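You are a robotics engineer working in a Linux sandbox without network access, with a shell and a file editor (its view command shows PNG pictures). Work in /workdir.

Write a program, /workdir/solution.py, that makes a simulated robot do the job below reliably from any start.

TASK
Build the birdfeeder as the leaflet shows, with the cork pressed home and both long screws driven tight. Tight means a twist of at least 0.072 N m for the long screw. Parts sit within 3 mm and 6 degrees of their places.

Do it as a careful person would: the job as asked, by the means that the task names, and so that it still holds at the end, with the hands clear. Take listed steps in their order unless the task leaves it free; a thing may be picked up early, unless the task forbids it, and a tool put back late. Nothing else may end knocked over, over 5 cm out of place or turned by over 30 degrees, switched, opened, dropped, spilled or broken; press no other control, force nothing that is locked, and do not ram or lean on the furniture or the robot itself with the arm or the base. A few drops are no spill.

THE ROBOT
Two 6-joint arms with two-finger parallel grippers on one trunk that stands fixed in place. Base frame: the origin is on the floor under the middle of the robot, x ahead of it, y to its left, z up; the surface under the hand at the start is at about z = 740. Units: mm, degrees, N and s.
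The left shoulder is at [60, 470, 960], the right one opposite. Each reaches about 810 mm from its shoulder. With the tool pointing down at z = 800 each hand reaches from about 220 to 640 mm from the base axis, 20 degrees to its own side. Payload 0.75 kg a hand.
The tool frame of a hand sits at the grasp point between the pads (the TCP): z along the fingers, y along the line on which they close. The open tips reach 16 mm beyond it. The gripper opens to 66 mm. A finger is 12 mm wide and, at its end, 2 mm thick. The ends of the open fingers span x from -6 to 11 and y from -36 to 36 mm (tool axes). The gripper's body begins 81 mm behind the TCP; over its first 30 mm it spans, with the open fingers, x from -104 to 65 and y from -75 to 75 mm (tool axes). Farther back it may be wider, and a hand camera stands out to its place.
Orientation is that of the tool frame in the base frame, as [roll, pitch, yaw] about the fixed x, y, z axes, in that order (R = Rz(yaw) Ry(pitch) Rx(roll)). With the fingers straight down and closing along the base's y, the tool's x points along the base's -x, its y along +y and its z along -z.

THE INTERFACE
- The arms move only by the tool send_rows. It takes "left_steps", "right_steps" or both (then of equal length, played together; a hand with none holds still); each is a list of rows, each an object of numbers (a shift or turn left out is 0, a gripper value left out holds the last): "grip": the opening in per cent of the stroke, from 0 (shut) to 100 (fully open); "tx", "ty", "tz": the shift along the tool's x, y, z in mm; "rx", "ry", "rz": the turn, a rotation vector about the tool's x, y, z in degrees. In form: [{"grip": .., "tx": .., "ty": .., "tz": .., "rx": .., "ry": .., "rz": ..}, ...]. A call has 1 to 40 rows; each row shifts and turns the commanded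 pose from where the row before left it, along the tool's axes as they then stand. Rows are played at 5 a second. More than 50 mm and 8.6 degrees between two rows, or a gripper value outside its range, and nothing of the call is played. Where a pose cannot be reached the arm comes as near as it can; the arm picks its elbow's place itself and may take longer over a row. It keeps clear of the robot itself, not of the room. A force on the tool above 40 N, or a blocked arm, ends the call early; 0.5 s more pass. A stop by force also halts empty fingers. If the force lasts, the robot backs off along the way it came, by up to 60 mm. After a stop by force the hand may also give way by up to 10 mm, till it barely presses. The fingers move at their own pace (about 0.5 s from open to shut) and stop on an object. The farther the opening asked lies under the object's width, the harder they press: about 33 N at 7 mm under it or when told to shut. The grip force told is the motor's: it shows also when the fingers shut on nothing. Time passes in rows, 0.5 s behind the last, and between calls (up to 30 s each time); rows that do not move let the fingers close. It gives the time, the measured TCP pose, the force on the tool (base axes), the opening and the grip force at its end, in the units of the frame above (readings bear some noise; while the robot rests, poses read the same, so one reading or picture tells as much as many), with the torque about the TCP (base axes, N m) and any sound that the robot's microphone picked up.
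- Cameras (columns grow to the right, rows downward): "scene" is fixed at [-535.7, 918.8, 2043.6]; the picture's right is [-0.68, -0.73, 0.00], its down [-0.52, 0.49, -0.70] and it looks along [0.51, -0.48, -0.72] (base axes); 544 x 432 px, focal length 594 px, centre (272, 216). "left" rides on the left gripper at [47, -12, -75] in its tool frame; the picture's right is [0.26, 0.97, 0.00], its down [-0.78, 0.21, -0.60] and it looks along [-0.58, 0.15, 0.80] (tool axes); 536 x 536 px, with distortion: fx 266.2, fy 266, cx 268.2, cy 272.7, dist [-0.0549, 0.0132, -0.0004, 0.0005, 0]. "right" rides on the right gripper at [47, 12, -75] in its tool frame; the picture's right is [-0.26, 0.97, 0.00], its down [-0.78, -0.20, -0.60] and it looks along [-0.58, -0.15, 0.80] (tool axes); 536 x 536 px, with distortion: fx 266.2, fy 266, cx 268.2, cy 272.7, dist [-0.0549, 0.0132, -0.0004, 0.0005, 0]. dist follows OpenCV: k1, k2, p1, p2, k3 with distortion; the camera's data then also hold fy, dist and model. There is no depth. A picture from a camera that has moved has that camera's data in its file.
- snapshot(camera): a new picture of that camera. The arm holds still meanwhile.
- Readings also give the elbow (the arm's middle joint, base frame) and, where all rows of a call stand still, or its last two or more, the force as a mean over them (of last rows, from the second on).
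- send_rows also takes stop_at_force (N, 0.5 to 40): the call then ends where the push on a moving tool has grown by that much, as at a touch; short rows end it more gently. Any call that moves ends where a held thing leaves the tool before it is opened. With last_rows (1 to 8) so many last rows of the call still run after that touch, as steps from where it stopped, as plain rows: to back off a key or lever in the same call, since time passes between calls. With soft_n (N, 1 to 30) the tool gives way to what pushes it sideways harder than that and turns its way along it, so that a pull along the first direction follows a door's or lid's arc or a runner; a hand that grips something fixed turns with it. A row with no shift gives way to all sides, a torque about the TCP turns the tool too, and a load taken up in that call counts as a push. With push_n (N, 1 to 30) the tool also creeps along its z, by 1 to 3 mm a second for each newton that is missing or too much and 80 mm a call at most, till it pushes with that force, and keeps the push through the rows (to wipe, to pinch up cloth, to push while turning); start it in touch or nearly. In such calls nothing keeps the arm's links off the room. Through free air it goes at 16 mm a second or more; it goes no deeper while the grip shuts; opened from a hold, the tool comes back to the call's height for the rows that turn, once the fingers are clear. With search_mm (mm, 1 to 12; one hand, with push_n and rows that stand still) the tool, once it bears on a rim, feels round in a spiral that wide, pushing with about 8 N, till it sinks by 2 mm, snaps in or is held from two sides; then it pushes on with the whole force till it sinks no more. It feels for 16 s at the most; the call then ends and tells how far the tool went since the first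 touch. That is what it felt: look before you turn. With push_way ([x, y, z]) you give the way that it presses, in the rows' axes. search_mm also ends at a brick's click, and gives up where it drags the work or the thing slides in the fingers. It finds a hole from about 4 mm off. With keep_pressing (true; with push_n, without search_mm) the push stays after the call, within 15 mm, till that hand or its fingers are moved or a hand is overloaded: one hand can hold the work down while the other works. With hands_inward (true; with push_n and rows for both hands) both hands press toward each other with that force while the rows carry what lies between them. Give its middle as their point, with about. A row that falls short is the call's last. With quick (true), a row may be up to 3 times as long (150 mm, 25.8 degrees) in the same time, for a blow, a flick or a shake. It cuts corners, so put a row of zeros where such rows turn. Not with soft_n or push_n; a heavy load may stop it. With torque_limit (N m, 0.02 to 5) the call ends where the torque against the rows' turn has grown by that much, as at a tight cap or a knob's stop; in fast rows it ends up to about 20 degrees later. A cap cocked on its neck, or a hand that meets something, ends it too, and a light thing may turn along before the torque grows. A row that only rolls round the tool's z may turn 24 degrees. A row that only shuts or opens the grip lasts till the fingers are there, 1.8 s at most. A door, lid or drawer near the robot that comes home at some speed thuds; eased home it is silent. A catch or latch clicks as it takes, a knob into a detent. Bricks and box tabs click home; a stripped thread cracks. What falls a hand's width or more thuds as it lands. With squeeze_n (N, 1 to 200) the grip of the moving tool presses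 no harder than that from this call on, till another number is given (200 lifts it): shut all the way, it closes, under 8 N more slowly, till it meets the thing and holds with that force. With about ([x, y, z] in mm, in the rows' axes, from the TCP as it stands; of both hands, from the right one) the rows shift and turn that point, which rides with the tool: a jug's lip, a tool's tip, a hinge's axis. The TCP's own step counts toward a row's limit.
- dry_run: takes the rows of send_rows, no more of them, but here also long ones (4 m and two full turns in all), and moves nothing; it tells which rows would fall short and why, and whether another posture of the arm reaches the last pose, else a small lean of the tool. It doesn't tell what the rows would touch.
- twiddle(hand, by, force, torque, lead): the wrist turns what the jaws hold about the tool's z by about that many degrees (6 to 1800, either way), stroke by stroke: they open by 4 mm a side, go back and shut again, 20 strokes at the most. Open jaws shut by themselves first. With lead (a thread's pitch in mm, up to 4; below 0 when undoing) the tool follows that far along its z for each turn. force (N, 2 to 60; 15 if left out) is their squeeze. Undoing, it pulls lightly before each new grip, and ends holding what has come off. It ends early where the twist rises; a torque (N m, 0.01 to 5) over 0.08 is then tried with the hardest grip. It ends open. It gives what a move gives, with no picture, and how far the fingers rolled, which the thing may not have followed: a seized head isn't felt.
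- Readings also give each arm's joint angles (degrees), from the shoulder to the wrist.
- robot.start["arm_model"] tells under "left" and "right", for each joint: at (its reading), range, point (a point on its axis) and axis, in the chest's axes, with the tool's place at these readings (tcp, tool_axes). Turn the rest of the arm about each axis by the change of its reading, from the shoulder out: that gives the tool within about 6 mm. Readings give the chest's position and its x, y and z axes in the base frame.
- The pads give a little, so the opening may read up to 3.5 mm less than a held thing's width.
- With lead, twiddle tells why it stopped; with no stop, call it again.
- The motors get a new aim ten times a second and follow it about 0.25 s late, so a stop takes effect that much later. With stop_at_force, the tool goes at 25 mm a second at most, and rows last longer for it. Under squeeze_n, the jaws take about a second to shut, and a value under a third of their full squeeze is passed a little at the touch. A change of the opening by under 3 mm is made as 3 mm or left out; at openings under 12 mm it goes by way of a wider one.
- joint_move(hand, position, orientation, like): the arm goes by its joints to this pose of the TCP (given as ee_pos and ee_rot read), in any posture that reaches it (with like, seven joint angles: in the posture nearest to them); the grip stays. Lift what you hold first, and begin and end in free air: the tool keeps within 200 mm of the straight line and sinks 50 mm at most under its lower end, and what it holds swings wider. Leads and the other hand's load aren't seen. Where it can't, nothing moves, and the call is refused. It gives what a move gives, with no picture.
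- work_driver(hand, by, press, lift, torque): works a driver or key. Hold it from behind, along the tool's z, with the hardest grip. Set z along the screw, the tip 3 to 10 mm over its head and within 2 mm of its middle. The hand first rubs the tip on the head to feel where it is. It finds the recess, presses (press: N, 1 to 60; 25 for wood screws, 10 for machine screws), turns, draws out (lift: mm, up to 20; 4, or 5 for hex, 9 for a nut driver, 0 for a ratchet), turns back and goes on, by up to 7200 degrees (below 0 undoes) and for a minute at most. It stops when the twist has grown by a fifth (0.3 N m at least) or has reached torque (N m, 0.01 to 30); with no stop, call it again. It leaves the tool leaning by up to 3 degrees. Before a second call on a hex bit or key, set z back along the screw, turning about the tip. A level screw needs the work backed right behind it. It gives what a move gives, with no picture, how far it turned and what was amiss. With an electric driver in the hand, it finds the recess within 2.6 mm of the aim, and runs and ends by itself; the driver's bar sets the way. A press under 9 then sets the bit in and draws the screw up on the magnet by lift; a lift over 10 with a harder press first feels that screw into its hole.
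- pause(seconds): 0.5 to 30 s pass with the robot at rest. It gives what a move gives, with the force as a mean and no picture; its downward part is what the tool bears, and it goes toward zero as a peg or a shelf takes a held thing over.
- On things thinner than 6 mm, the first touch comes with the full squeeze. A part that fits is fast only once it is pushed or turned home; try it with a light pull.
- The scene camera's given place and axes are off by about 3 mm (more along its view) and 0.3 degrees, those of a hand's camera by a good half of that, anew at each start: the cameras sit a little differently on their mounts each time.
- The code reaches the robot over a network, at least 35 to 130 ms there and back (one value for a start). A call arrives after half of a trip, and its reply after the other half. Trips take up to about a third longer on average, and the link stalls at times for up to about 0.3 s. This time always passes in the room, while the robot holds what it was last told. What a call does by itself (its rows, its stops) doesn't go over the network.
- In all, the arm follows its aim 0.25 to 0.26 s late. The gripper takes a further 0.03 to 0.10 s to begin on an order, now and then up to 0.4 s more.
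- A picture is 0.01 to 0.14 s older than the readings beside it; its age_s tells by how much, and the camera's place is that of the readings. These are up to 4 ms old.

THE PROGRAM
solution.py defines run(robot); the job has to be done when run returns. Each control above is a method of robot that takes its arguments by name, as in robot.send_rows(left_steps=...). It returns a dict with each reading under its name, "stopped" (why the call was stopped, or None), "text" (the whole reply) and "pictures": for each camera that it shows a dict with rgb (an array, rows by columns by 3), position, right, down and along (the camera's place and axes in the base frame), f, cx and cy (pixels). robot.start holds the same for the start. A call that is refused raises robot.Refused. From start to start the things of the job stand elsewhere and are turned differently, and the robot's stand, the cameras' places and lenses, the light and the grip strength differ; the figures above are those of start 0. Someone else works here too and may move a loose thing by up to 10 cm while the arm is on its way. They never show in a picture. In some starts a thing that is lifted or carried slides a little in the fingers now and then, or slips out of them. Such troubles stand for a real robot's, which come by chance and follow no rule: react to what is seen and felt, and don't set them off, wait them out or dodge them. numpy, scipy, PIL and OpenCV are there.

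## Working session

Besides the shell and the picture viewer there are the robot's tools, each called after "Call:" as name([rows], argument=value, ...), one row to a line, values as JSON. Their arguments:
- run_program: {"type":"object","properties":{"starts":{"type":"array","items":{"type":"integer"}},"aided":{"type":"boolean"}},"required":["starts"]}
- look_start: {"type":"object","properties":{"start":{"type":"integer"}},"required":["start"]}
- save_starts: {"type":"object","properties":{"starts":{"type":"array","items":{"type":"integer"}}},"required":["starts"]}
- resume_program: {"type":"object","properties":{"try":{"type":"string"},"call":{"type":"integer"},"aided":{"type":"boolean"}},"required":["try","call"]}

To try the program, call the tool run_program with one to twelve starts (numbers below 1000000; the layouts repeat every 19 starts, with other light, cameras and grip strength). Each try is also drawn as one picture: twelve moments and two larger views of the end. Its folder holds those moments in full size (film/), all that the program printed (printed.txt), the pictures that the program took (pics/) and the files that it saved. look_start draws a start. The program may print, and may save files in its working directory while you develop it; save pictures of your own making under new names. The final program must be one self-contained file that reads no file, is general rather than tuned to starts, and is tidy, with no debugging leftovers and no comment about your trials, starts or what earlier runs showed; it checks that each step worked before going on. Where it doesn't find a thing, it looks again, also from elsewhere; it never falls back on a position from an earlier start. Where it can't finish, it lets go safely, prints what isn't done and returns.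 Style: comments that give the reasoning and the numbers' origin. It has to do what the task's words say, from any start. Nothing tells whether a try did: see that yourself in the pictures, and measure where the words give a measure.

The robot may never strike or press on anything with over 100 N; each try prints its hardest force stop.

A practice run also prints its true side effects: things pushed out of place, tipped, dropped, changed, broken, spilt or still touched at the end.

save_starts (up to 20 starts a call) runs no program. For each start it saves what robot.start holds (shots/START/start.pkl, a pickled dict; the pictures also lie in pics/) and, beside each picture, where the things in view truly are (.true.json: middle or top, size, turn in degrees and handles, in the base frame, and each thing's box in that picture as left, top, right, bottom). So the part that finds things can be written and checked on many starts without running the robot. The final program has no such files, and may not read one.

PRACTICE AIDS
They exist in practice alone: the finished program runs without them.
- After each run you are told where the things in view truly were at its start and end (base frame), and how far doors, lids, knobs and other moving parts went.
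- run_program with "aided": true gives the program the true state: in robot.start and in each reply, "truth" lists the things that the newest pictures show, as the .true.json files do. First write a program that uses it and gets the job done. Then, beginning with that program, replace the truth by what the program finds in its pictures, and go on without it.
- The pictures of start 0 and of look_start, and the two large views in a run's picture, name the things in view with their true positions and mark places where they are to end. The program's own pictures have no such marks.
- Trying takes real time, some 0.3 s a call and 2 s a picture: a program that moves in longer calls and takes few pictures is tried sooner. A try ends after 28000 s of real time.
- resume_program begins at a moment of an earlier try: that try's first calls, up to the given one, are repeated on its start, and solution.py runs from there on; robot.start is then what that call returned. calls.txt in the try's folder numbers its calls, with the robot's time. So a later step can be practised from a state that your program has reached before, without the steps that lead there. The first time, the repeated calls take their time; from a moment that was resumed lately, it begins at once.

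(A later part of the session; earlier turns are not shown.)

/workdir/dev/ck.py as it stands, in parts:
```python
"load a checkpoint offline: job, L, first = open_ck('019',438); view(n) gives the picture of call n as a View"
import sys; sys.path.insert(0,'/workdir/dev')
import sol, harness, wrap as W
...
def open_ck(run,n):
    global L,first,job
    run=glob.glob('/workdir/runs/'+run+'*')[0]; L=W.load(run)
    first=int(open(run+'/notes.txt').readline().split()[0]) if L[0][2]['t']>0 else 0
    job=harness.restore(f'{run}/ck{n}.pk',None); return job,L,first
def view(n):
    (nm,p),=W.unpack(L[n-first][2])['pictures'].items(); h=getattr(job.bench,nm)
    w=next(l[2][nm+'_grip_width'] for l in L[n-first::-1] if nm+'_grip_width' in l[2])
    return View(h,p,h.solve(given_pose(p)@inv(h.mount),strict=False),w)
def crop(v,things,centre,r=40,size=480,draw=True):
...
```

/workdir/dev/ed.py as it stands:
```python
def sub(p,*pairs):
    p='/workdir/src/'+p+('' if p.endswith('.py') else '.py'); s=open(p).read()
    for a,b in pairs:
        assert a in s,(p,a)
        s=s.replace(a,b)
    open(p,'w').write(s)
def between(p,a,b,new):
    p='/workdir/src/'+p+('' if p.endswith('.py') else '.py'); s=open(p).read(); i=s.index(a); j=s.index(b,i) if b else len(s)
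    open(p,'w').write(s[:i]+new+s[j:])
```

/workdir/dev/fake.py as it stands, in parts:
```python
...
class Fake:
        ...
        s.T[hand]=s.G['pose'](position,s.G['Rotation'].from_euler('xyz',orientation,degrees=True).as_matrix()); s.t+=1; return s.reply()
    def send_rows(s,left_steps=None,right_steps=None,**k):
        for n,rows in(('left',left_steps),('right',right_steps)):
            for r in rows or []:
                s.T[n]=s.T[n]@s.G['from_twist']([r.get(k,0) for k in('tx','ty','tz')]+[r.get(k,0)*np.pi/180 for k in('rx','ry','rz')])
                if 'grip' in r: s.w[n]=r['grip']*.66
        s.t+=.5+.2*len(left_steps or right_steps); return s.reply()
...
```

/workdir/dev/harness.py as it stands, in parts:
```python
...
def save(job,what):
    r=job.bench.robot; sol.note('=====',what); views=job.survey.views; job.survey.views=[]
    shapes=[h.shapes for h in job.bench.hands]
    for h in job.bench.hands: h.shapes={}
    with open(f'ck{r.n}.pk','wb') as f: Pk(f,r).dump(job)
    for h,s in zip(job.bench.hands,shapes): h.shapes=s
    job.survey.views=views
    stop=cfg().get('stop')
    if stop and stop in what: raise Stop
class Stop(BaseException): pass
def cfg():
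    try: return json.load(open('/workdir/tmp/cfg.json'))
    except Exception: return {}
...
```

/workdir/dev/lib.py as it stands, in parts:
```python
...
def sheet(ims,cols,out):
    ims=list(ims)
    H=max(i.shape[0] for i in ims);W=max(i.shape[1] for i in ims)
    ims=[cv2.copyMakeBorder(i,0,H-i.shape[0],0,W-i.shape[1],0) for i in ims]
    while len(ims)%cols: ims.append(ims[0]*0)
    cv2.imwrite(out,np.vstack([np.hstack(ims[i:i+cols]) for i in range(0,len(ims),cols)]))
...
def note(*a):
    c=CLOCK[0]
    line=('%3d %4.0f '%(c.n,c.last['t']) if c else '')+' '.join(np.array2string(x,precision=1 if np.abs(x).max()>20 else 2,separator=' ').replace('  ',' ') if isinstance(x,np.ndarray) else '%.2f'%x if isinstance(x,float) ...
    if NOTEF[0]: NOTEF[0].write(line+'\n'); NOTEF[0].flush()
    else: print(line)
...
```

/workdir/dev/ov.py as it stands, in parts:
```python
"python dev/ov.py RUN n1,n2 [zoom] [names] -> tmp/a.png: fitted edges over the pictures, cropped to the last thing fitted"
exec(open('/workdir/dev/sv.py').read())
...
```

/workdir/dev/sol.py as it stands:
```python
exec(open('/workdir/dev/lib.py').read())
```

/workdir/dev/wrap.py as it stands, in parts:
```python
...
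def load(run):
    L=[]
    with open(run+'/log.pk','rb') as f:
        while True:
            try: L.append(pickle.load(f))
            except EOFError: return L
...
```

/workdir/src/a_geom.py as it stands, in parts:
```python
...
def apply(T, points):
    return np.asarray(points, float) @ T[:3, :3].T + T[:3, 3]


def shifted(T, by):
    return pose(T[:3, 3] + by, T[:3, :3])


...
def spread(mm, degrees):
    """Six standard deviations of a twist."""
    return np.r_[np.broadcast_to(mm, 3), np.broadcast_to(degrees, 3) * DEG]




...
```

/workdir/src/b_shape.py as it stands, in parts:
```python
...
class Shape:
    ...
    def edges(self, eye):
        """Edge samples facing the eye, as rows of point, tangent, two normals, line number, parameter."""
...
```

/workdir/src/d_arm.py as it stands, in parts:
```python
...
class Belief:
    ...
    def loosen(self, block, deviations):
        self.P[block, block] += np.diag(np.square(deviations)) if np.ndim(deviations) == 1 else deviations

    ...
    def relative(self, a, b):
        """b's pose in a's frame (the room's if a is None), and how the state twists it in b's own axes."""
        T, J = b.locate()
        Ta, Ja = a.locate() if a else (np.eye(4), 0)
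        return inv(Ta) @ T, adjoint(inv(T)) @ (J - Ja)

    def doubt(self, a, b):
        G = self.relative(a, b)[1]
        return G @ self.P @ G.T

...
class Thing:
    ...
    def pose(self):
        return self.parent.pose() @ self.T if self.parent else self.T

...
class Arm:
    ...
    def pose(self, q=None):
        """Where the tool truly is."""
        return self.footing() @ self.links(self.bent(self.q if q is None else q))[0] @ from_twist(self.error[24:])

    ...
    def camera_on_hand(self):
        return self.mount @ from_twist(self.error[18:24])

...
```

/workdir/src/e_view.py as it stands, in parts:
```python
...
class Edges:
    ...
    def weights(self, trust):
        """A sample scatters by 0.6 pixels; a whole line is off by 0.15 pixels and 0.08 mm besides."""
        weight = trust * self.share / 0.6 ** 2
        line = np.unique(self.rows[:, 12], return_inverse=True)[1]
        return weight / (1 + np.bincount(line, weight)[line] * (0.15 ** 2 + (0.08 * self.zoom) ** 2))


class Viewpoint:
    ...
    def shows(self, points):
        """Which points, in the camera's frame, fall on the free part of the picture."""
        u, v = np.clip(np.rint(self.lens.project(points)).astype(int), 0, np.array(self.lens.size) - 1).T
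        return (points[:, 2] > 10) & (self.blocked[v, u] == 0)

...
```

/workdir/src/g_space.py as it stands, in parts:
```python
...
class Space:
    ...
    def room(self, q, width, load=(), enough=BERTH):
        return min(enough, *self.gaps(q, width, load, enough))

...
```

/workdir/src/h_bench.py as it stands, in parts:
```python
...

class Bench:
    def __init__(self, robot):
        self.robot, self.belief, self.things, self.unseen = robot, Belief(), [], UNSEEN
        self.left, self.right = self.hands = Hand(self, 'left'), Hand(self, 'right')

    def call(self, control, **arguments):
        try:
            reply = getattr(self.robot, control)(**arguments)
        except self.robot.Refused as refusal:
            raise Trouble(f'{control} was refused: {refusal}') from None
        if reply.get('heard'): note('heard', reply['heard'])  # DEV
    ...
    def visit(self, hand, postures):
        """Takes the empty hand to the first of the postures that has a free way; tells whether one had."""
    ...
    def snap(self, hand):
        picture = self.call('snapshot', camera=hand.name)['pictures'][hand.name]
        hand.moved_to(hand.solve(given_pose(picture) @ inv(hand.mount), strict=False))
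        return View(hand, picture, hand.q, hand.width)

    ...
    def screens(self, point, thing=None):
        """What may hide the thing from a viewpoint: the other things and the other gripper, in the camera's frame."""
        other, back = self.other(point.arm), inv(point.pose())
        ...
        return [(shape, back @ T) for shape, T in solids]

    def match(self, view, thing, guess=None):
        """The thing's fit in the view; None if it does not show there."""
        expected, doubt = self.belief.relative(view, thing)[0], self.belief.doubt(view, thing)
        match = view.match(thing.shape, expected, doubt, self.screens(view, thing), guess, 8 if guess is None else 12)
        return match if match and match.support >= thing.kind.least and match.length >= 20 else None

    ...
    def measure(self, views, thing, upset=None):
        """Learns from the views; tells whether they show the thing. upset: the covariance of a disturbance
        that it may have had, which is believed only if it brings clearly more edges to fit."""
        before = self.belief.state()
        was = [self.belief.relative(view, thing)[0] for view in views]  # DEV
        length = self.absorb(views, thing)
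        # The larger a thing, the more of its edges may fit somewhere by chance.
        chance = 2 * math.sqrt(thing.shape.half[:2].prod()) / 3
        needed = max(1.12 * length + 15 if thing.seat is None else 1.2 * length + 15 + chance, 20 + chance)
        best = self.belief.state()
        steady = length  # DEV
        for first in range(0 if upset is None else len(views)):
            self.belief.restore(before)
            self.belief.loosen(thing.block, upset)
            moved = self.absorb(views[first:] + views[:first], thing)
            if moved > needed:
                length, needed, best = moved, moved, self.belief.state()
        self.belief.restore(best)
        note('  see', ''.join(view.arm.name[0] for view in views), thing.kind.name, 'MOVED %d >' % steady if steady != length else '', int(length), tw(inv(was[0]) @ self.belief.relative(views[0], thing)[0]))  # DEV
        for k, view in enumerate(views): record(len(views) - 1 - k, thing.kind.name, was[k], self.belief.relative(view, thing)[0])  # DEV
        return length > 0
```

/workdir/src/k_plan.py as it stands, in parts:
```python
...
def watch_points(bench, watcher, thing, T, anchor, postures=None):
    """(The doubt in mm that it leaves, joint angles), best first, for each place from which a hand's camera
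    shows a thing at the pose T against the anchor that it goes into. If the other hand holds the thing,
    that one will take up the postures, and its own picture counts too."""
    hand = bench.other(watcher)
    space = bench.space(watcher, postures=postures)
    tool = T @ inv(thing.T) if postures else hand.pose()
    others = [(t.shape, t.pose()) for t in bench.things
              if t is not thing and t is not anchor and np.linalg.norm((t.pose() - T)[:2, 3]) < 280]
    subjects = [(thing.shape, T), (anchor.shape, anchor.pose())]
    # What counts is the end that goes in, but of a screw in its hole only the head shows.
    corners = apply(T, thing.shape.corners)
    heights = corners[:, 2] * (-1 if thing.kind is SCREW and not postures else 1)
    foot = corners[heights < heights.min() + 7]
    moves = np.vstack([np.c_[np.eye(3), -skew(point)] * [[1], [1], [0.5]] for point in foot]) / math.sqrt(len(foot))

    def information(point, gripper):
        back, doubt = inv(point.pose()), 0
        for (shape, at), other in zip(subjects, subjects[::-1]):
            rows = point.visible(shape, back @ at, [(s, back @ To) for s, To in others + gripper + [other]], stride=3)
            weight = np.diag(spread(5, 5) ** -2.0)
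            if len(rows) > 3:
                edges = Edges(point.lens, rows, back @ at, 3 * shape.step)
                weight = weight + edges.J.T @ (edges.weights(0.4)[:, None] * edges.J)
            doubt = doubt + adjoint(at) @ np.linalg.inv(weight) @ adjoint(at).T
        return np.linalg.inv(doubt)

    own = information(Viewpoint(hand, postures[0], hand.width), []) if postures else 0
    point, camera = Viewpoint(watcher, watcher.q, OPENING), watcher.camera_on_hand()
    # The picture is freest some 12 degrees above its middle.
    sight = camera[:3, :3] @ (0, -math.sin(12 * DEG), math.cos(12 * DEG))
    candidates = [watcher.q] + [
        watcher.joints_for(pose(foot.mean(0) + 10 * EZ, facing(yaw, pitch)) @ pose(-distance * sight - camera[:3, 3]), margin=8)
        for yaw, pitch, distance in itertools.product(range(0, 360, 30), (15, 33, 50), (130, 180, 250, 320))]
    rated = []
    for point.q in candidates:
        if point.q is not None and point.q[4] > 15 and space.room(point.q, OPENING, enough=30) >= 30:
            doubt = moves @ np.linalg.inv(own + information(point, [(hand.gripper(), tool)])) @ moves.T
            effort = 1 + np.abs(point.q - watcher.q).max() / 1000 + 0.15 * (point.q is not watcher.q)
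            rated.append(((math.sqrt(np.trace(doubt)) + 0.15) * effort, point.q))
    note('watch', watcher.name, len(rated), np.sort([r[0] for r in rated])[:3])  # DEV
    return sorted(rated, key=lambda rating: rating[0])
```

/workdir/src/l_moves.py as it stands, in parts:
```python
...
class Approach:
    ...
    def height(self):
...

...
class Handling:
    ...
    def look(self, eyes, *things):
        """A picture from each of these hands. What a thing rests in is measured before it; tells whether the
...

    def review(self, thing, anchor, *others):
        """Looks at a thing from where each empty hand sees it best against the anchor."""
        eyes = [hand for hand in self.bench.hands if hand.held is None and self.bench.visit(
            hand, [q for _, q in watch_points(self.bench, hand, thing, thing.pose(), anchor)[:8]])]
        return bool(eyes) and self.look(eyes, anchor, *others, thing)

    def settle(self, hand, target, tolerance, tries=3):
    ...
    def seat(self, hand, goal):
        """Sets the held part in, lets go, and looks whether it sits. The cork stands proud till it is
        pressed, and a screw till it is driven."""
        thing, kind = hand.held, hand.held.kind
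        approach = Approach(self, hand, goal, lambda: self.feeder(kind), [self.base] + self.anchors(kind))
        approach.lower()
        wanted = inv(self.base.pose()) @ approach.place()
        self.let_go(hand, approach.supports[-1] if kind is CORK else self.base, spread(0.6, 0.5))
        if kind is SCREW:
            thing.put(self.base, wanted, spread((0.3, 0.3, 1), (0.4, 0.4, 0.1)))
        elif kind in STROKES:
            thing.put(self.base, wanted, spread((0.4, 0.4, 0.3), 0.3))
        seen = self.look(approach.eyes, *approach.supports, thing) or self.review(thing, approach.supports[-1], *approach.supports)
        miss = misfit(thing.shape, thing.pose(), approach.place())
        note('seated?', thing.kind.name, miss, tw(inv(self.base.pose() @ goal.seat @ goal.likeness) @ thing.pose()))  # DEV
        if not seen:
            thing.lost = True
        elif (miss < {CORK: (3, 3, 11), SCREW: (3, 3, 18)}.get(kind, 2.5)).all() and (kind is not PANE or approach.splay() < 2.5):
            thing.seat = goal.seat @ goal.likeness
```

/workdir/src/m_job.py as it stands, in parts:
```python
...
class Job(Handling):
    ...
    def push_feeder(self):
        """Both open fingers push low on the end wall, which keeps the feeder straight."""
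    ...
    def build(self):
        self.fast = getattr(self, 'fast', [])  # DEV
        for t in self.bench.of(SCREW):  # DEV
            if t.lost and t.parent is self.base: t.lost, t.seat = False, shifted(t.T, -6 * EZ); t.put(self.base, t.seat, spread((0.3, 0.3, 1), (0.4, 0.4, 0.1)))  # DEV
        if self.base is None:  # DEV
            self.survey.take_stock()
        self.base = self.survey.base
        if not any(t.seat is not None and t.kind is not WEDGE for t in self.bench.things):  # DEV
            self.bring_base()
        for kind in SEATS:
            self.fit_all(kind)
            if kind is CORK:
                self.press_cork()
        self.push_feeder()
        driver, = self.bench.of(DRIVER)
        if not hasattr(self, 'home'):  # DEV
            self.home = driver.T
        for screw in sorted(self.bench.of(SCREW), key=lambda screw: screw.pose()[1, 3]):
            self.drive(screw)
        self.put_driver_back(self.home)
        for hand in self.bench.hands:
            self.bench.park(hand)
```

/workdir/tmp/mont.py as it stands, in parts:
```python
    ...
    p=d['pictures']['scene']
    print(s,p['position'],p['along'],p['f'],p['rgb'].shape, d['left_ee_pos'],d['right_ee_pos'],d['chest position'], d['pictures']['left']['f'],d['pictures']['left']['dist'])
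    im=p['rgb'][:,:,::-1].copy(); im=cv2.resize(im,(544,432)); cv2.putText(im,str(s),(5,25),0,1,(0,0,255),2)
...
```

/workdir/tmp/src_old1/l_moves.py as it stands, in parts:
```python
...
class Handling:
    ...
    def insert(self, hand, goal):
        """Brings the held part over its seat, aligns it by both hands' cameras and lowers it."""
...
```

```bash
cd /workdir; grep -v '  see\|settle' runs/020_start20/notes.txt | cut -c1-150 | head -60; grep 'see' runs/020_start20/notes.txt | tail -14 | cut -c1-120
```

```text
438 1044 ===== the screw
438 1044 plan screw right cost 4.45 grasp [ 41.6 -24. 114.3] goal [339.7 109.5 755.8] -149.56 52
445 1062 grip screw 2.50 [-0.49 0.32 -0.68 0.06 0.  0.23]
449 1082 watch left 21 [0.87 1.07 1.11]
451 1082   off [ -0.1  2.2 145.7  1.6 -1.3  0.1] sd [0.37 0.4 0.32 0.26 0.24 1.6 ]
452 1090   go 123.40 [-2.55 0.74 -0.38 -0.15 0.15 -0.41]
453 1092   go 123.40 [ 2.25 -0.29 -0.9  0.13 0.03 0.03]
454 1094   go 123.40 [ 0.43 1.22 -0.83 0.05 -0.09 -0.14]
456 1094   off [ 0.3  2.6 121.5 -0.2 -0.2 -0.1] sd [0.25 0.26 0.26 0.17 0.17 1.6 ]
457 1098   go 123.40 [-0.16 0.49 -0.78 0.05 -0.21 0. ]
458 1100   go 113.40 [ 0.16 0.01 1.53 -0.08 -0.21 -0.28]
459 1103   go 103.40 [ 0.14 0.36 0.47 0.12 -0.04 -0.28]
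461 1103   off [ 0.5  1.7 103.  -0.1 -0.1 -0.2] sd [0.23 0.24 0.23 0.15 0.14 1.6 ]
462 1106   go 103.40 [ 0.61 -0.3 -0.99 0.16 -0.34 -0.19]
463 1109   go 93.40 [ 0.03 -0.28 -0.57 -0.07 0.01 -0.15]
464 1112   go 72.41 [-0.07 -0.04 -1.16 -0.01 -0.24 -0.22]
465 1114   go 52.00 [ 0.34 -0.53 0.14 -0.22 -0.01 -0.17]
471 1121 watch left 37 [5.6 5.88 6.07]
472 1127 watch right 6 [20.7 20.9 21.1]
475 1130 seated? screw [0. 0. 0.] [-0. -0. 0. 0. -0. 0.]
475 1130 ===== the screw
524 1238 TROUBLE the screw the screw is lost
524 1238 ===== the screw
570 1338 find screw 0.06 0.20 [619.8 215.5 740. ] -0.00
570 1338 plan screw left cost 2.36 grasp [ 0. -40.  0.] goal [339.9 109.7 755.8] -89.61 30
572 1349 ===== the screw
620 1455 TROUBLE the screw the screw is lost
620 1455 ===== the screw
672 1574 TROUBLE the screw the screw is lost
672 1574 ===== the screw
678 1590 find screw 0.05 0.19 [447.5 107.7 740. ] 0.00
678 1590 find screw 0.05 0.18 [453.1 162.2 740. ] -0.00
678 1590 find screw 0.05 0.18 [448.4 93.5 740. ] 0.00
678 1590 plan screw left cost 2.37 grasp [ 41.6 -24. 114.3] goal [339.9 109.8 755.8] 30.39 30
680 1597 ===== the screw
734 1721 TROUBLE the screw the screw is lost
734 1721 ===== the screw
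782 1834 TROUBLE the screw the screw is lost
461 1103   see rl base  749 [ 0.01 -0.  0.  0.  0.  -0. ]
461 1103   see rl roof  1009 [ 0.03 -0.05 -0.07 -0.  0.01 0. ]
461 1103   see rl hanger  602 [-0.14 -0.29 0.02 -0.04 0.01 -0.02]
461 1103   see rl screw  154 [ 0.01 0.02 -0.05 0.01 -0.  0. ]
471 1121   see rl base  728 [-0. 0. 0. 0. 0. 0.]
471 1121   see rl roof  873 [-0.07 0.92 -0.04 0.04 0.  0.03]
471 1121   see rl hanger MOVED 412 > 856 [ 0.11 -1.4 -0.13 -0.14 0.  -0.27]
471 1121   see rl screw  0 [0. 0. 0. 0. 0. 0.]
475 1130   see lr base  541 [ 0.1 -0.12 0.02 -0.01 -0.  0.03]
475 1130   see lr hanger  654 [ 0.16 0.16 -0.16 0.07 -0.01 -0.05]
475 1130   see lr roof  933 [ 0.  0.09 -0.1  0.01 -0.  0.04]
475 1130   see lr screw  0 [0. 0. 0. 0. 0. 0.]
572 1349   see l screw  0 [0. 0. 0. 0. 0. 0.]
680 1597   see l screw  0 [0. 0. 0. 0. 0. 0.]
```

```bash
cd /workdir && cat > tmp/t1.py <<'E'
import sys; sys.path.insert(0,'/workdir/dev')
import ck; from ck import *
job,L,first=open_ck('020',475); b=job.bench
s=[t for t in b.of(SCREW) if t.lost][0]; s.lost=False
s.put(job.base,shifted(s.T,-2*EZ),spread((.3,.3,1),(.4,.4,.1)))
ims=[]
for n in (470,471,474,475):
    v=view(n); c=apply(s.pose(),(0,0,126))
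    m=v.match(s.shape,b.belief.relative(v,s)[0],b.belief.doubt(v,s),b.screens(v,s))
    print(n,v.arm.name,np.linalg.norm(v.pose()[:3,3]-c),m and (m.support,m.length,tw(inv(b.belief.relative(v,s)[0])@m.T)))
    ims+=[crop(v,[],c,30,360),crop(v,[s]+b.of(HANGER),c,30,360)]
sheet(ims,4,'tmp/a.png')
E
python tmp/t1.py
```

```text
470 right 189.96000967091246 None
471 left 235.48299365151257 (np.float64(0.41432108955983044), np.float64(22.37932591772777), array([ 0.04,  0.07,  0.08, -0.17,  0.11, -0.  ]))
474 left 333.2175271582206 (np.float64(0.35470469018723993), np.float64(11.625939586341053), array([ 0.02,  0.02, -0.08, -0.06,  0.06, -0.  ]))
475 right 259.48029251427073 None
```

View /workdir/tmp/a.png

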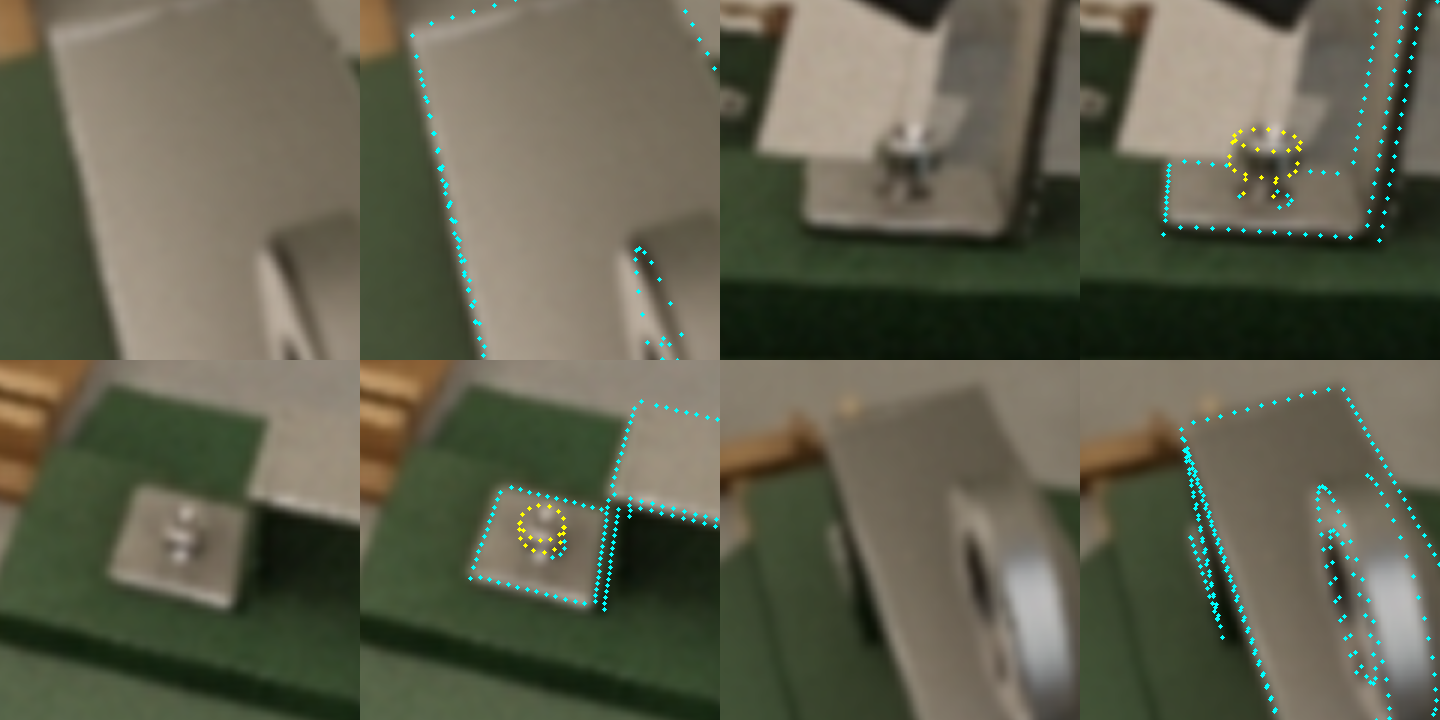

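```bash
cd /workdir && python - <<'E'
exec(open('dev/ed.py').read())
sub('k_plan',
('''    # What counts is the end that goes in, but of a screw in its hole only the head shows.
    corners = apply(T, thing.shape.corners)
    heights = corners[:, 2] * (-1 if thing.kind is SCREW and not postures else 1)
''','''    # What counts is the end that goes in. But of a screw in its hole only the head shows, at a known height.
    sunk = thing.kind is SCREW and not postures
    corners = apply(T, thing.shape.corners)
    heights = corners[:, 2] * (-1 if sunk else 1)
'''),
('''            weight = np.diag(spread(5, 5) ** -2.0)
''','''            weight = np.diag((spread((5, 5, 0.1), 0.01) if sunk and shape is thing.shape else spread(5, 5)) ** -2.0)
'''),
('(15, 33, 50), (130, 180, 250, 320))]','(15, 33, 50), (130, 180) if sunk else (180, 250, 320))]'))
sub('l_moves',('thing.put(self.base, wanted, spread((0.3, 0.3, 1), (0.4, 0.4, 0.1)))','thing.put(self.base, shifted(wanted, -EZ), spread((0.3, 0.3, 1.2), (0.4, 0.4, 0.1)))'),
('''        eyes = [hand for hand in self.bench.hands if hand.held is None and self.bench.visit(
            hand, [q for _, q in watch_points(self.bench, hand, thing, thing.pose(), anchor)[:8]])]
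        return bool(eyes) and self.look(eyes, anchor, *others, thing)
''','''        hands = [hand for hand in self.bench.hands if hand.held is None]
        points = {hand: watch_points(self.bench, hand, thing, thing.pose(), anchor)[:8] for hand in hands}
        for hand in sorted(hands, key=lambda hand: points[hand][0][0] if points[hand] else math.inf):
            if self.bench.visit(hand, [q for _, q in points[hand]]) and self.look([hand], anchor, *others, thing):
                return True
        return False
'''),
("from where each empty hand sees it best against the anchor.","from where an empty hand sees it best against the anchor; tells whether it shows."))
sub('m_job',("t.lost, t.seat = False, shifted(t.T, -6 * EZ); t.put(self.base, t.seat, spread((0.3, 0.3, 1), (0.4, 0.4, 0.1)))","t.lost, t.seat = False, t.T; t.put(self.base, t.seat, spread((0.3, 0.3, 2), (0.4, 0.4, 0.1)))"),
("""        self.push_feeder()
        driver, = self.bench.of(DRIVER)
""","""        self.push_feeder()
        for screw in self.bench.of(SCREW):
            self.belief.loosen(screw.block, spread((0.1, 0.1, 0.5), (0.3, 0.3, 0.1)))
            self.review(screw, *self.bench.of(HANGER), *self.bench.of(ROOF))
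            note('head', tw(inv(screw.seat) @ screw.T), sds(self.belief.doubt(self.base, screw)))  # DEV
        driver, = self.bench.of(DRIVER)
"""))
s=open('dev/harness.py').read()
s=s.replace("""    stop=cfg().get('stop')
""","""    stop=cfg().get('stop')
    if open('notes.txt').read().count('TROUBLE')>=cfg().get('troubles',99): raise Stop
""")
open('dev/harness.py','w').write(s)
E
cat > tmp/t2.py <<'E'
import sys; sys.path.insert(0,'/workdir/dev')
import ck; from ck import *
job,L,first=open_ck('020',475); b=job.bench
for s in b.of(SCREW):
  s.lost=False
  for h in b.hands:
    r=watch_points(b,h,s,s.pose(),b.of(HANGER)[0])
    print([(round(x,2),int(np.linalg.norm((h.pose(q)@h.camera_on_hand())[:3,3]-apply(s.pose(),(0,0,130))))) for x,q in r[:6]])
E
python tmp/t2.py; echo '{"resume":"020_start20/ck475.pk","troubles":3}' > tmp/cfg.json
```

```text
watch left 13 [1.2 1.28 1.31]
[(np.float64(1.2), 185), (np.float64(1.28), 187), (np.float64(1.31), 185), (np.float64(1.5), 185), (np.float64(1.52), 328), (np.float64(1.55), 185)]
watch right 1 [7.25]
[(np.float64(7.25), 256)]
watch left 1 [1.24]
[(np.float64(1.24), 346)]
watch right 16 [0.86 1.06 1.06]
[(np.float64(0.86), 158), (np.float64(1.06), 187), (np.float64(1.06), 187), (np.float64(1.1), 187), (np.float64(1.14), 187), (np.float64(1.18), 187)]
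```

```bash
cd /workdir && python - <<'E'
exec(open('dev/ed.py').read())
sub('k_plan',
('''                weight = weight + edges.J.T @ (edges.weights(0.4)[:, None] * edges.J)
''','''                # Some 0.4 of the edges in sight are found, and too few make no match.
                weight = weight + edges.J.T @ (edges.weights(0.4)[:, None] * edges.J) * (4 * 0.4 * edges.share.sum() > FEWEST)
'''),
('(130, 180) if sunk','(145, 175) if sunk'),
('space.room(point.q, OPENING, enough=30) >= 30','space.room(point.q, OPENING, enough=30) >= (30 if postures else BERTH)'))
sub('h_bench',('match.length >= 20','match.length >= FEWEST'),('20 + chance','FEWEST + chance'),
('''

class Bench:''','''FEWEST = 20.0   # pixels of edge; fewer tell nothing


class Bench:'''))
E
python tmp/t2.py; sed -n 1,16p src/h_bench.py
```

```text
watch left 26 [1.09 1.15 1.17]
[(np.float64(1.09), 152), (np.float64(1.15), 182), (np.float64(1.17), 150), (np.float64(1.18), 180), (np.float64(1.21), 150), (np.float64(1.24), 182)]
watch right 1 [7.25]
[(np.float64(7.25), 256)]
watch left 1 [7.26]
[(np.float64(7.26), 346)]
watch right 30 [0.85 0.88 0.91]
[(np.float64(0.85), 152), (np.float64(0.88), 152), (np.float64(0.91), 152), (np.float64(1.01), 150), (np.float64(1.03), 182), (np.float64(1.04), 182)]


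# ----------------------------------------------------------------------------
# The bench: both hands and all things found so far.
# ----------------------------------------------------------------------------
# Till the table has been searched, everything up to the height of a standing driver counts as taken,
# and so does the far side, where the leaflet leans.
UNSEEN = [(Shape([box(150, 900, -700, 700, TABLE, TABLE + 230, False)], step=50), np.eye(4)),
          (Shape([box(650, 900, -700, 700, TABLE, TABLE + 270, False)], step=50), np.eye(4))]
FEWEST = 20.0   # pixels of edge; fewer tell nothing


class Bench:
    def __init__(self, robot):
        self.robot, self.belief, self.things, self.unseen = robot, Belief(), [], UNSEEN
        self.left, self.right = self.hands = Hand(self, 'left'), Hand(self, 'right')
```

Call:
resume_program(try="020_start20", call=475, aided=true)

```text
start 20: the program ran to its end; ended at 1268 s after 55 calls; force stops 0; side effects: feeder tools power is still touched; picture: runs/021_start20/film.png
truly, at the start (base frame, mm): feeder base middle [467.0, 62.0, 754.0], turned 90.0 degrees; seed wedge middle [246.0, 108.0, 756.0], turned -82.0 degrees; feeder gable middle [495.0, 433.0, 790.0], turned -121.0 degrees; clear pane middle [460.0, 265.0, 782.0], turned -90.0 degrees; feeder perch middle [261.0, 302.0, 746.0], turned -89.0 degrees; feeder gable middle [364.0, 489.0, 790.0], turned -107.0 degrees; clear pane middle [520.0, 265.0, 782.0], turned -90.0 degrees; feeder perch middle [390.0, 337.0, 746.0], turned -88.0 degrees; green feeder roof middle [312.0, -206.0, 761.0], turned -90.0 degrees; feeder hanger middle [444.0, -233.0, 771.0], turned -96.0 degrees; filler cork middle [489.0, -102.0, 752.0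], turned 147.0 degrees; long screw middle [530.0, -160.0, 812.0], turned -90.0 degrees; long screw middle [530.0, -210.0, 812.0], turned -90.0 degrees; electric cross screwdriver middle [529.0, -333.0, 899.0], turned -90.0 degrees; cross screwdriver middle [530.0, -416.0, 841.0], turned -90.0 degrees; leaflet middle [749.0, 279.0, 873.0], turned -100.0 degrees
truly, at the end (base frame, mm): feeder base middle [342.0, -122.0, 754.0], turned 91.0 degrees; feeder gable middle [341.0, -46.0, 806.0], turned -89.0 degrees; feeder perch middle [248.0, -123.0, 756.0], turned 91.0 degrees; feeder perch middle [437.0, -119.0, 756.0], turned 91.0 degrees; green feeder roof middle [342.0, -121.0, 853.0], turned -89.0 degrees; feeder hanger middle [343.0, -121.0, 905.0], turned -89.0 degrees; filler cork middle [342.0, -121.0, 874.0], turned -153.0 degrees; long screw middle [344.0, -197.0, 819.0], turned 148.0 degrees; long screw middle [340.0, -47.0, 820.0], turned 35.0 degrees; electric cross screwdriver middle [346.0, -196.0, 1062.0], turned 118.0 degrees; way bar (green end pushed in: it drives in; red: o middle [350.0, -194.0, 1012.0], slid to 5.0 (shut -5.0, open 5.0); electric cross screwdriver shaft middle [346.0, -196.0, 958.0], turned to -250.7 degrees (shut 0.0, open 360.0); cross screwdriver middle [530.0, -416.0, 841.0], turned -90.0 degrees; leaflet middle [749.0, 279.0, 873.0], turned -100.0 degrees
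truly, parts that move: way bar (green end pushed in: it drives in; red: o slides from -5 (shut) to 5 (open) mm: 5 at the start, 5 to 5 on the way, 5 at the end; electric cross screwdriver shaft turns from 0 (shut) to 360 (open) degrees: 0 at the start, -250.7 to 0 on the way, -250.7 at the end
driving a screw: work_driver was refused: null is not a number from 0 to 20
driving a screw: work_driver was refused: null is not a number from 0 to 20
driving a screw: work_driver was refused: null is not a number from 0 to 20
Traceback (most recent call last):
  File "/workdir/dev/harness.py", line 39, in run
    try: (main or (lambda j: j.run() if hasattr(j,'run') else j.build()))(job)
         ~~~~~~~~~~~~~~~~~~~~~~~~~~~~~~~~~~~~~~~~~~~~~~~~~~~~~~~~~~~~~~~~^^^^^
  File "/workdir/dev/harness.py", line 39, in <lambda>
    try: (main or (lambda j: j.run() if hasattr(j,'run') else j.build()))(job)
                                                              ~~~~~~~^^
  File "/workdir/src/m_job.py", line 348, in build
    self.drive(screw)
    ~~~~~~~~~~^^^^^^^
  File "/workdir/src/m_job.py", line 314, in drive
    self.persist('driving a screw', lambda: screw in self.fast, step, 3)
    ~~~~~~~~~~~~^^^^^^^^^^^^^^^^^^^^^^^^^^^^^^^^^^^^^^^^^^^^^^^^^^^^^^^^
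  File "/workdir/src/m_job.py", line 71, in persist
    raise Trouble(f'gave up on {what}')
sol.Trouble: gave up on driving a screw

calls 530 sim 1268 real 200 cpu 9
```

```bash
cd /workdir; grep -v 'settle' runs/021_start20/notes.txt | cut -c1-140 | head -90; python dev/ov.py 021 $(grep ' off' runs/021_start20/notes.txt | head -2 | awk '{printf "%d,%d,", $1-1,$1}' | sed 's/,$//') 480
```

```text
475 1130 ===== pushing the feeder
475 1130 touch left 0.48 [ -54.1  -0. -171.7]
479 1148   see l base  577 [ 0.  -0.69 0.33 0.01 0.03 0.07]
481 1151   see l base MOVED 0 > 366 [-0.31 -0.53 -0.12 -0.01 0.08 0.25]
486 1171   see l base  559 [-3.53 -1.39 -0.01 -0.01 0.05 0.74]
486 1171 pushed [ 342.6 -124.8 739.9] 91.29
486 1171 watch left 23 [0.97 1.02 1.12]
486 1171 watch right 8 [0.89 1.14 1.36]
488 1177   see r base  283 [ 0.25 0.37 -0.04 0.05 -0.01 -0.12]
488 1177   see r hanger MOVED 359 > 552 [ 0.84 1.09 0.61 -0.07 -0.02 -0.24]
488 1177   see r roof MOVED 0 > 453 [ 0.67 0.41 -0.36 -0.04 0.06 -0.35]
488 1177   see r screw  26 [ 0.03 -0.03 -1.51 0.15 0.2  0. ]
488 1177 head [ 0.04 -0.02 -1.49 0.14 0.19 0. ] [0.31 0.31 1.26 0.21 0.39 0.14]
488 1177 watch left 1 [7.82]
488 1177 watch right 36 [0.84 0.92 0.93]
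490 1183   see r base  358 [-0.21 0.22 0.12 0.05 -0.03 -0.11]
490 1183   see r hanger  350 [ 0.02 -0.13 0.19 0.03 -0.02 -0.01]
490 1183   see r roof  474 [ 0.15 0.01 -0.14 -0.04 -0.04 0.02]
490 1183   see r screw  27 [-0.01 -0.01 0.03 0.07 -0.04 0. ]
490 1183 head [-0.01 -0.01 0.03 0.06 -0.04 0. ] [0.31 0.31 0.92 0.26 0.24 0.14]
490 1183 ===== driving a screw
490 1183 plan driver right cost 2.48 grasp [ 0. 0. 90.] goal [ 343.9 -199.4 888.1] 120.00 0.00
492 1188   see r driver block  145 [-0.36 1.07 -0.21 0.  -0.02 -0.19]
492 1188   see r driver  81 [ 0.69 -1.84 0.28 0.36 0.2 -0.38]
494 1191   see r driver block  200 [-0.19 -0.08 -0.29 0.  -0.03 0.15]
494 1191   see r driver  127 [ 0.33 -0.65 0.08 -0.37 -0.11 0.29]
497 1201 grip driver 41.60 [ 0.61 0.22 1.23 -0.13 0.02 0.03]
499 1206   see r driver  138 [-0.15 -0.67 0.07 -0.22 0.1  0.09]
500 1211 watch left 9 [1.22 1.24 1.3 ]
503 1216   see rl base  282 [ 0.22 0.01 0.12 0.  -0.02 -0.03]
503 1216   see rl roof  985 [-0.14 0.13 0.32 0.01 -0.05 0.07]
503 1216   see rl hanger  714 [ 0.15 0.02 -0.05 0.05 -0.01 0.03]
503 1216   see rl screw  0 [0. 0. 0. 0. 0. 0.]
503 1216   see rl driver  292 [ 0.52 0.12 -0.01 0.05 -0.21 0.09]
503 1216   off [ 1.5 0.4 21.6 0. -0.4 0.1] sd [0.4 0.39 0.23 0.16 0.16 0.29]
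504 1220   go 7 [ 0.21 0.68 0.7  0.08 -0.1 -0.17]
506 1220   see rl base MOVED 92 > 293 [-0.05 -0.13 -0.03 0.02 -0.02 -0.06]
506 1220   see rl roof  1011 [ 0.01 0.04 -0.08 -0.03 0.02 0.09]
506 1220   see rl hanger  669 [ 0.05 -0.01 -0.  0.05 0.03 0.01]
506 1220   see rl screw  0 [0. 0. 0. 0. 0. 0.]
506 1220   see rl driver  294 [-0.07 -0.06 0.01 -0.03 0.04 0.07]
506 1220   off [-0.08 0.75 7.79 0.02 -0.09 -0.18] sd [0.32 0.33 0.21 0.14 0.14 0.26]
507 1220 TROUBLE driving a screw work_driver was refused: null is not a number from 0 to 20
508 1224 ===== driving a screw
508 1224 plan driver right cost 0.02 grasp [ 0. 0. 90.] goal [ 344.1 -199.3 888. ] -60.00 0.00
510 1240 watch left 9 [0.9 1.03 1.21]
512 1240   see rl base  61 [ 0.47 -0.04 0.03 -0.  -0.03 0.03]
512 1240   see rl roof MOVED 509 > 1008 [ 0.13 -0.06 0.08 -0.04 0.05 0.13]
512 1240   see rl hanger  878 [ 0.11 -0.04 0.09 0.04 -0.02 0.06]
512 1240   see rl screw  0 [0. 0. 0. 0. 0. 0.]
512 1240   see rl driver  284 [-0.01 -0.03 0.01 -0.02 0.01 0.09]
512 1240   off [-0.4 0.7 21.7 0.1 0.1 -0.1] sd [0.3 0.3 0.22 0.13 0.12 0.23]
513 1244   go 7 [ 0.53 -1.02 0.77 0.18 -0.04 0.2 ]
515 1244   see rl base MOVED 0 > 199 [-0.1 -0.17 -0.01 0.01 -0.01 -0.15]
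515 1244   see rl roof  1065 [ 0.17 0.06 -0.03 -0.02 0.03 0.1 ]
515 1244   see rl hanger  928 [ 0.  0.07 0.04 0.01 -0.01 0.08]
515 1244   see rl screw  0 [0. 0. 0. 0. 0. 0.]
515 1244   see rl driver MOVED 297 > 359 [ 0.19 -1.02 0.44 -0.55 -0.03 1.01]
515 1244   off [ 0.58 -0.82 8.48 -0.53 -0.06 1.16] sd [0.42 0.45 0.36 0.2 0.17 0.51]
516 1244 TROUBLE driving a screw work_driver was refused: null is not a number from 0 to 20
517 1248 ===== driving a screw
517 1248 plan driver right cost 0.02 grasp [ 0. 0. 90.] goal [ 344.1 -199.1 888. ] -60.00 0.00
518 1250 watch left 9 [0.89 1.04 1.22]
520 1250   see rl base  57 [-0.14 0.01 -0.02 -0.  0.01 -0.01]
520 1250   see rl roof  1046 [ 0.03 -0.03 -0.05 -0.01 0.01 0.01]
520 1250   see rl hanger  864 [ 0.01 -0.  0.03 0.01 -0.01 0.04]
520 1250   see rl screw  0 [0. 0. 0. 0. 0. 0.]
520 1250   see rl driver  356 [ 0.06 -0.03 -0.01 -0.01 -0.03 0.02]
520 1250   off [-0.72 1.81 19.86 -0.09 0.22 0.11] sd [0.33 0.34 0.28 0.15 0.13 0.38]
521 1254   go 7 [-0.24 0.66 3.29 0.58 0.05 0.05]
522 1256   go 7 [ 2.39 1.47 3.19 0.57 -0.05 -0.25]
523 1258   go 7 [ 4.9  0.17 0.06 0.02 -0.6 -0.25]
525 1258   see rl base  52 [-0.02 0.04 -0.01 0.01 0.  -0. ]
525 1258   see rl roof  1074 [ 0.18 -0.03 -0.01 -0.01 -0.01 0. ]
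525 1258   see rl hanger  904 [ 0.01 0.03 0.01 0.01 -0.01 0.01]
525 1258   see rl screw  0 [0. 0. 0. 0. 0. 0.]
525 1258   see rl driver  348 [ 0.03 -0.07 -0.07 -0.03 -0.01 0.02]
525 1258   off [ 4.86 1.13 7.07 -0.17 -0.55 -0.27] sd [0.28 0.28 0.23 0.13 0.12 0.32]
526 1261   go 7 [ 4.93 0.34 0.16 0.41 -0.46 -0.31]
527 1264   go 7 [ 4.91 0.49 0.17 0.42 -0.46 -0.51]
528 1266   go 7 [ 4.85 0.14 0.15 0.2 -0.64 -0.51]
529 1266 TROUBLE driving a screw work_driver was refused: null is not a number from 0 to 20
```

View /workdir/tmp/a.png

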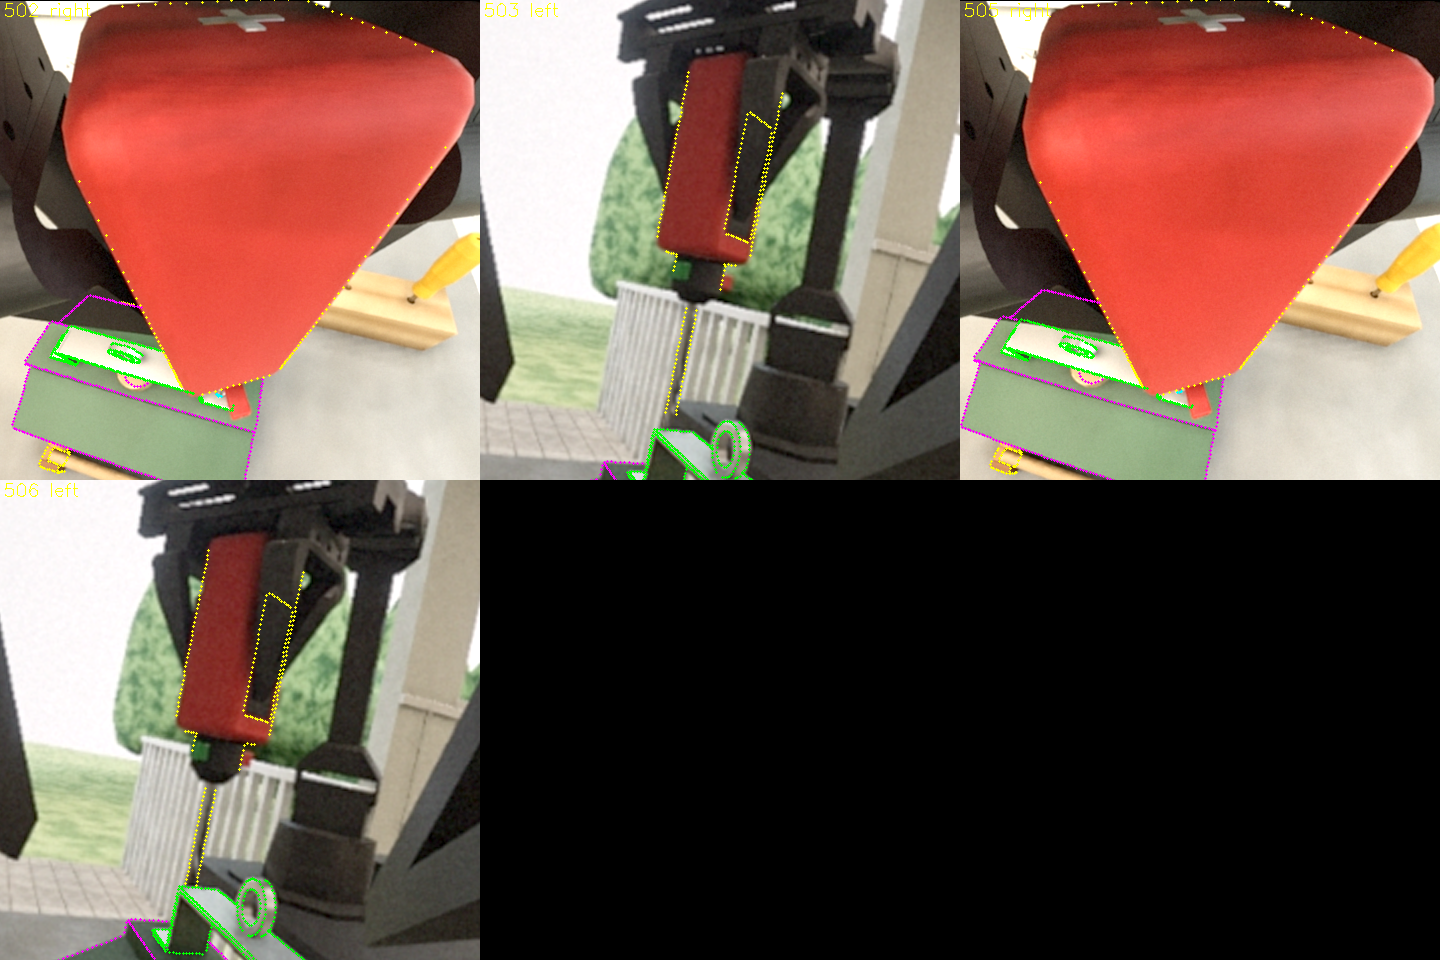

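```bash
cd /workdir && python - <<'E'
import sys; sys.path.insert(0,'dev')
from wrap import *
L=load('runs/021_start20')
for i,l in enumerate(L):
    n=i+475; r=l[2]
    if n<496: continue
    if l[0]=='snapshot':
        print(n,[(t['name'][:5]+t['name'][-5:],t['centre'],t.get('yaw'),t.get('tilt')) for t in r.get('truth',[]) if ('electric' in t['name'] or 'long' in t['name'] and t['centre'][1]<-150)])
    elif 'right_ee_pos' in r: print(n,l[0],len(l[1].get('right_steps',[])),r['right_ee_pos'],r['right_ee_rot'],r['right_force'],r['stopped'],r.get('heard'),r['text'][:150].replace('\n',' ') if n>520 else '')
E
```

```text
496 send_rows 7 [535.7, -333.4, 896.9] [178.4, -1.2, 174.9] [7.0, 2.0, -1.2] None None 
497 send_rows 1 [535.7, -333.4, 896.9] [178.4, -1.1, 174.9] [7.6, 3.7, 0.4] None None 
498 send_rows 22 [535.7, -333.3, 962.1] [178.3, -1.1, 175.2] [9.1, 2.0, -1.6] None None 
499 [('electriver', [529.0, -333.0, 964.0], -90.0, 1), ('electshaft', [530.0, -333.0, 860.0], None, None)]
500 send_rows 20 [347.8, -193.6, 1047.9] [178.0, -1.3, -154.0] [1.9, 3.4, -2.3] None None 
501 send_rows 0 [347.9, -193.7, 1048.0] [178.0, -1.3, -154.0] [1.0, 1.0, -1.7] None None 
502 [('long screw', [344.0, -197.0, 820.0], 1.0, 0), ('electriver', [343.0, -196.0, 1050.0], -60.0, 0), ('electshaft', [343.0, -196.0, 946.0], None, None)]
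503 [('long screw', [344.0, -197.0, 820.0], 1.0, 0), ('electriver', [343.0, -196.0, 1050.0], -60.0, 0), ('electshaft', [343.0, -196.0, 946.0], None, None)]
504 send_rows 13 [348.2, -194.6, 1034.2] [178.3, -1.3, -154.4] [6.6, 7.6, 4.6] None None 
505 [('long screw', [344.0, -197.0, 820.0], 1.0, 0), ('electriver', [343.0, -197.0, 1036.0], -60.0, 0), ('electshaft', [344.0, -197.0, 933.0], None, None)]
506 [('long screw', [344.0, -197.0, 820.0], 1.0, 0), ('electriver', [343.0, -197.0, 1036.0], -60.0, 0), ('electshaft', [344.0, -197.0, 933.0], None, None)]
508 send_rows 9 [347.4, -194.4, 1063.8] [178.2, -1.4, -154.2] [3.4, 4.8, -0.4] None None 
509 send_rows 40 [340.8, -198.6, 1092.0] [180.0, 1.9, -37.6] [9.1, 8.9, 2.6] None None 
510 send_rows 30 [336.8, -200.2, 1047.7] [-178.2, 0.5, 25.6] [0.1, 0.2, -2.8] None None 
511 [('long screw', [344.0, -197.0, 820.0], 1.0, 0), ('electriver', [344.0, -196.0, 1050.0], 120.0, 0), ('electshaft', [344.0, -196.0, 946.0], None, None)]
512 [('long screw', [344.0, -197.0, 820.0], 1.0, 0), ('electriver', [344.0, -196.0, 1050.0], 120.0, 0), ('electshaft', [344.0, -196.0, 946.0], None, None)]
513 send_rows 13 [336.7, -200.9, 1034.0] [-178.3, 0.6, 25.8] [1.1, 1.2, 1.8] None None 
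514 [('long screw', [344.0, -197.0, 820.0], -41.0, 0), ('electriver', [344.0, -196.0, 1036.0], 120.0, 0), ('electshaft', [344.0, -197.0, 933.0], None, None)]
515 [('long screw', [344.0, -197.0, 820.0], -53.0, 0), ('electriver', [344.0, -196.0, 1036.0], 120.0, 0), ('electshaft', [344.0, -197.0, 933.0], None, None)]
517 send_rows 9 [336.9, -199.8, 1063.9] [-178.0, 0.6, 26.0] [-1.7, -0.5, -3.1] None None 
518 send_rows 7 [337.8, -199.4, 1045.6] [-178.0, 0.2, 24.8] [5.9, 5.2, -1.0] None None 
519 [('electriver', [346.0, -195.0, 1048.0], 119.0, 0), ('electshaft', [346.0, -194.0, 944.0], None, None)]
520 [('electriver', [346.0, -195.0, 1048.0], 119.0, 0), ('electshaft', [346.0, -194.0, 944.0], None, None)]
521 send_rows 13 [336.7, -200.2, 1035.9] [-178.1, -0.3, 24.6] [3.7, 3.0, 3.1] None None t: 1254.1 left_ee_pos: [426.3, -3.4, 970.0] left_ee_rot: [-178.2, 46.4, 61.5] left_force: [3.9, -3.2, -0.1] left_wrist_torque: [0.03, -0.04, 0.01] lef
522 send_rows 7 [338.6, -201.8, 1035.8] [-178.2, -0.3, 24.3] [0.2, -0.9, -0.3] None None t: 1256.1 left_ee_pos: [426.3, -3.4, 970.1] left_ee_rot: [-178.2, 46.4, 61.5] left_force: [2.8, -1.9, 0.5] left_wrist_torque: [0.02, -0.09, -0.03] lef
523 send_rows 7 [339.2, -202.8, 1032.7] [-178.8, 0.2, 24.3] [5.9, 4.1, 5.2] None None t: 1258.1 left_ee_pos: [426.3, -3.3, 970.2] left_ee_rot: [-178.2, 46.4, 61.5] left_force: [2.5, -2.2, -0.6] left_wrist_torque: [0.01, -0.06, 0.0] left
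524 [('electriver', [347.0, -199.0, 1035.0], 119.0, 0), ('electshaft', [348.0, -199.0, 931.0], None, None)]
525 [('electriver', [347.0, -199.0, 1035.0], 119.0, 0), ('electshaft', [348.0, -199.0, 931.0], None, None)]
526 send_rows 7 [338.7, -203.4, 1032.8] [-178.6, -0.2, 24.2] [3.8, 0.8, 2.7] None None t: 1261.3 left_ee_pos: [426.3, -3.3, 970.3] left_ee_rot: [-178.2, 46.4, 61.5] left_force: [2.8, -1.8, 0.2] left_wrist_torque: [-0.05, -0.04, -0.03] le
527 send_rows 8 [338.8, -203.3, 1032.8] [-178.6, -0.2, 24.0] [-1.7, -2.9, -2.2] None None t: 1263.5 left_ee_pos: [426.4, -3.2, 970.3] left_ee_rot: [-178.2, 46.5, 61.5] left_force: [2.1, -1.9, -0.7] left_wrist_torque: [0.02, -0.04, -0.04] le
528 send_rows 8 [338.7, -202.8, 1032.8] [-178.8, 0.0, 24.0] [3.2, 0.0, 2.3] None None t: 1265.7 left_ee_pos: [426.4, -3.2, 970.3] left_ee_rot: [-178.2, 46.5, 61.5] left_force: [2.2, -1.7, -0.6] left_wrist_torque: [-0.03, -0.06, -0.02] l
530 send_rows 9 [337.6, -200.2, 1059.9] [-178.7, -0.1, 24.1] [7.9, 6.4, 1.2] None None t: 1268.2 left_ee_pos: [426.4, -3.1, 970.4] left_ee_rot: [-178.2, 46.5, 61.5] left_force: [1.5, -1.7, -0.4] left_wrist_torque: [-0.01, -0.06, -0.03] l
```

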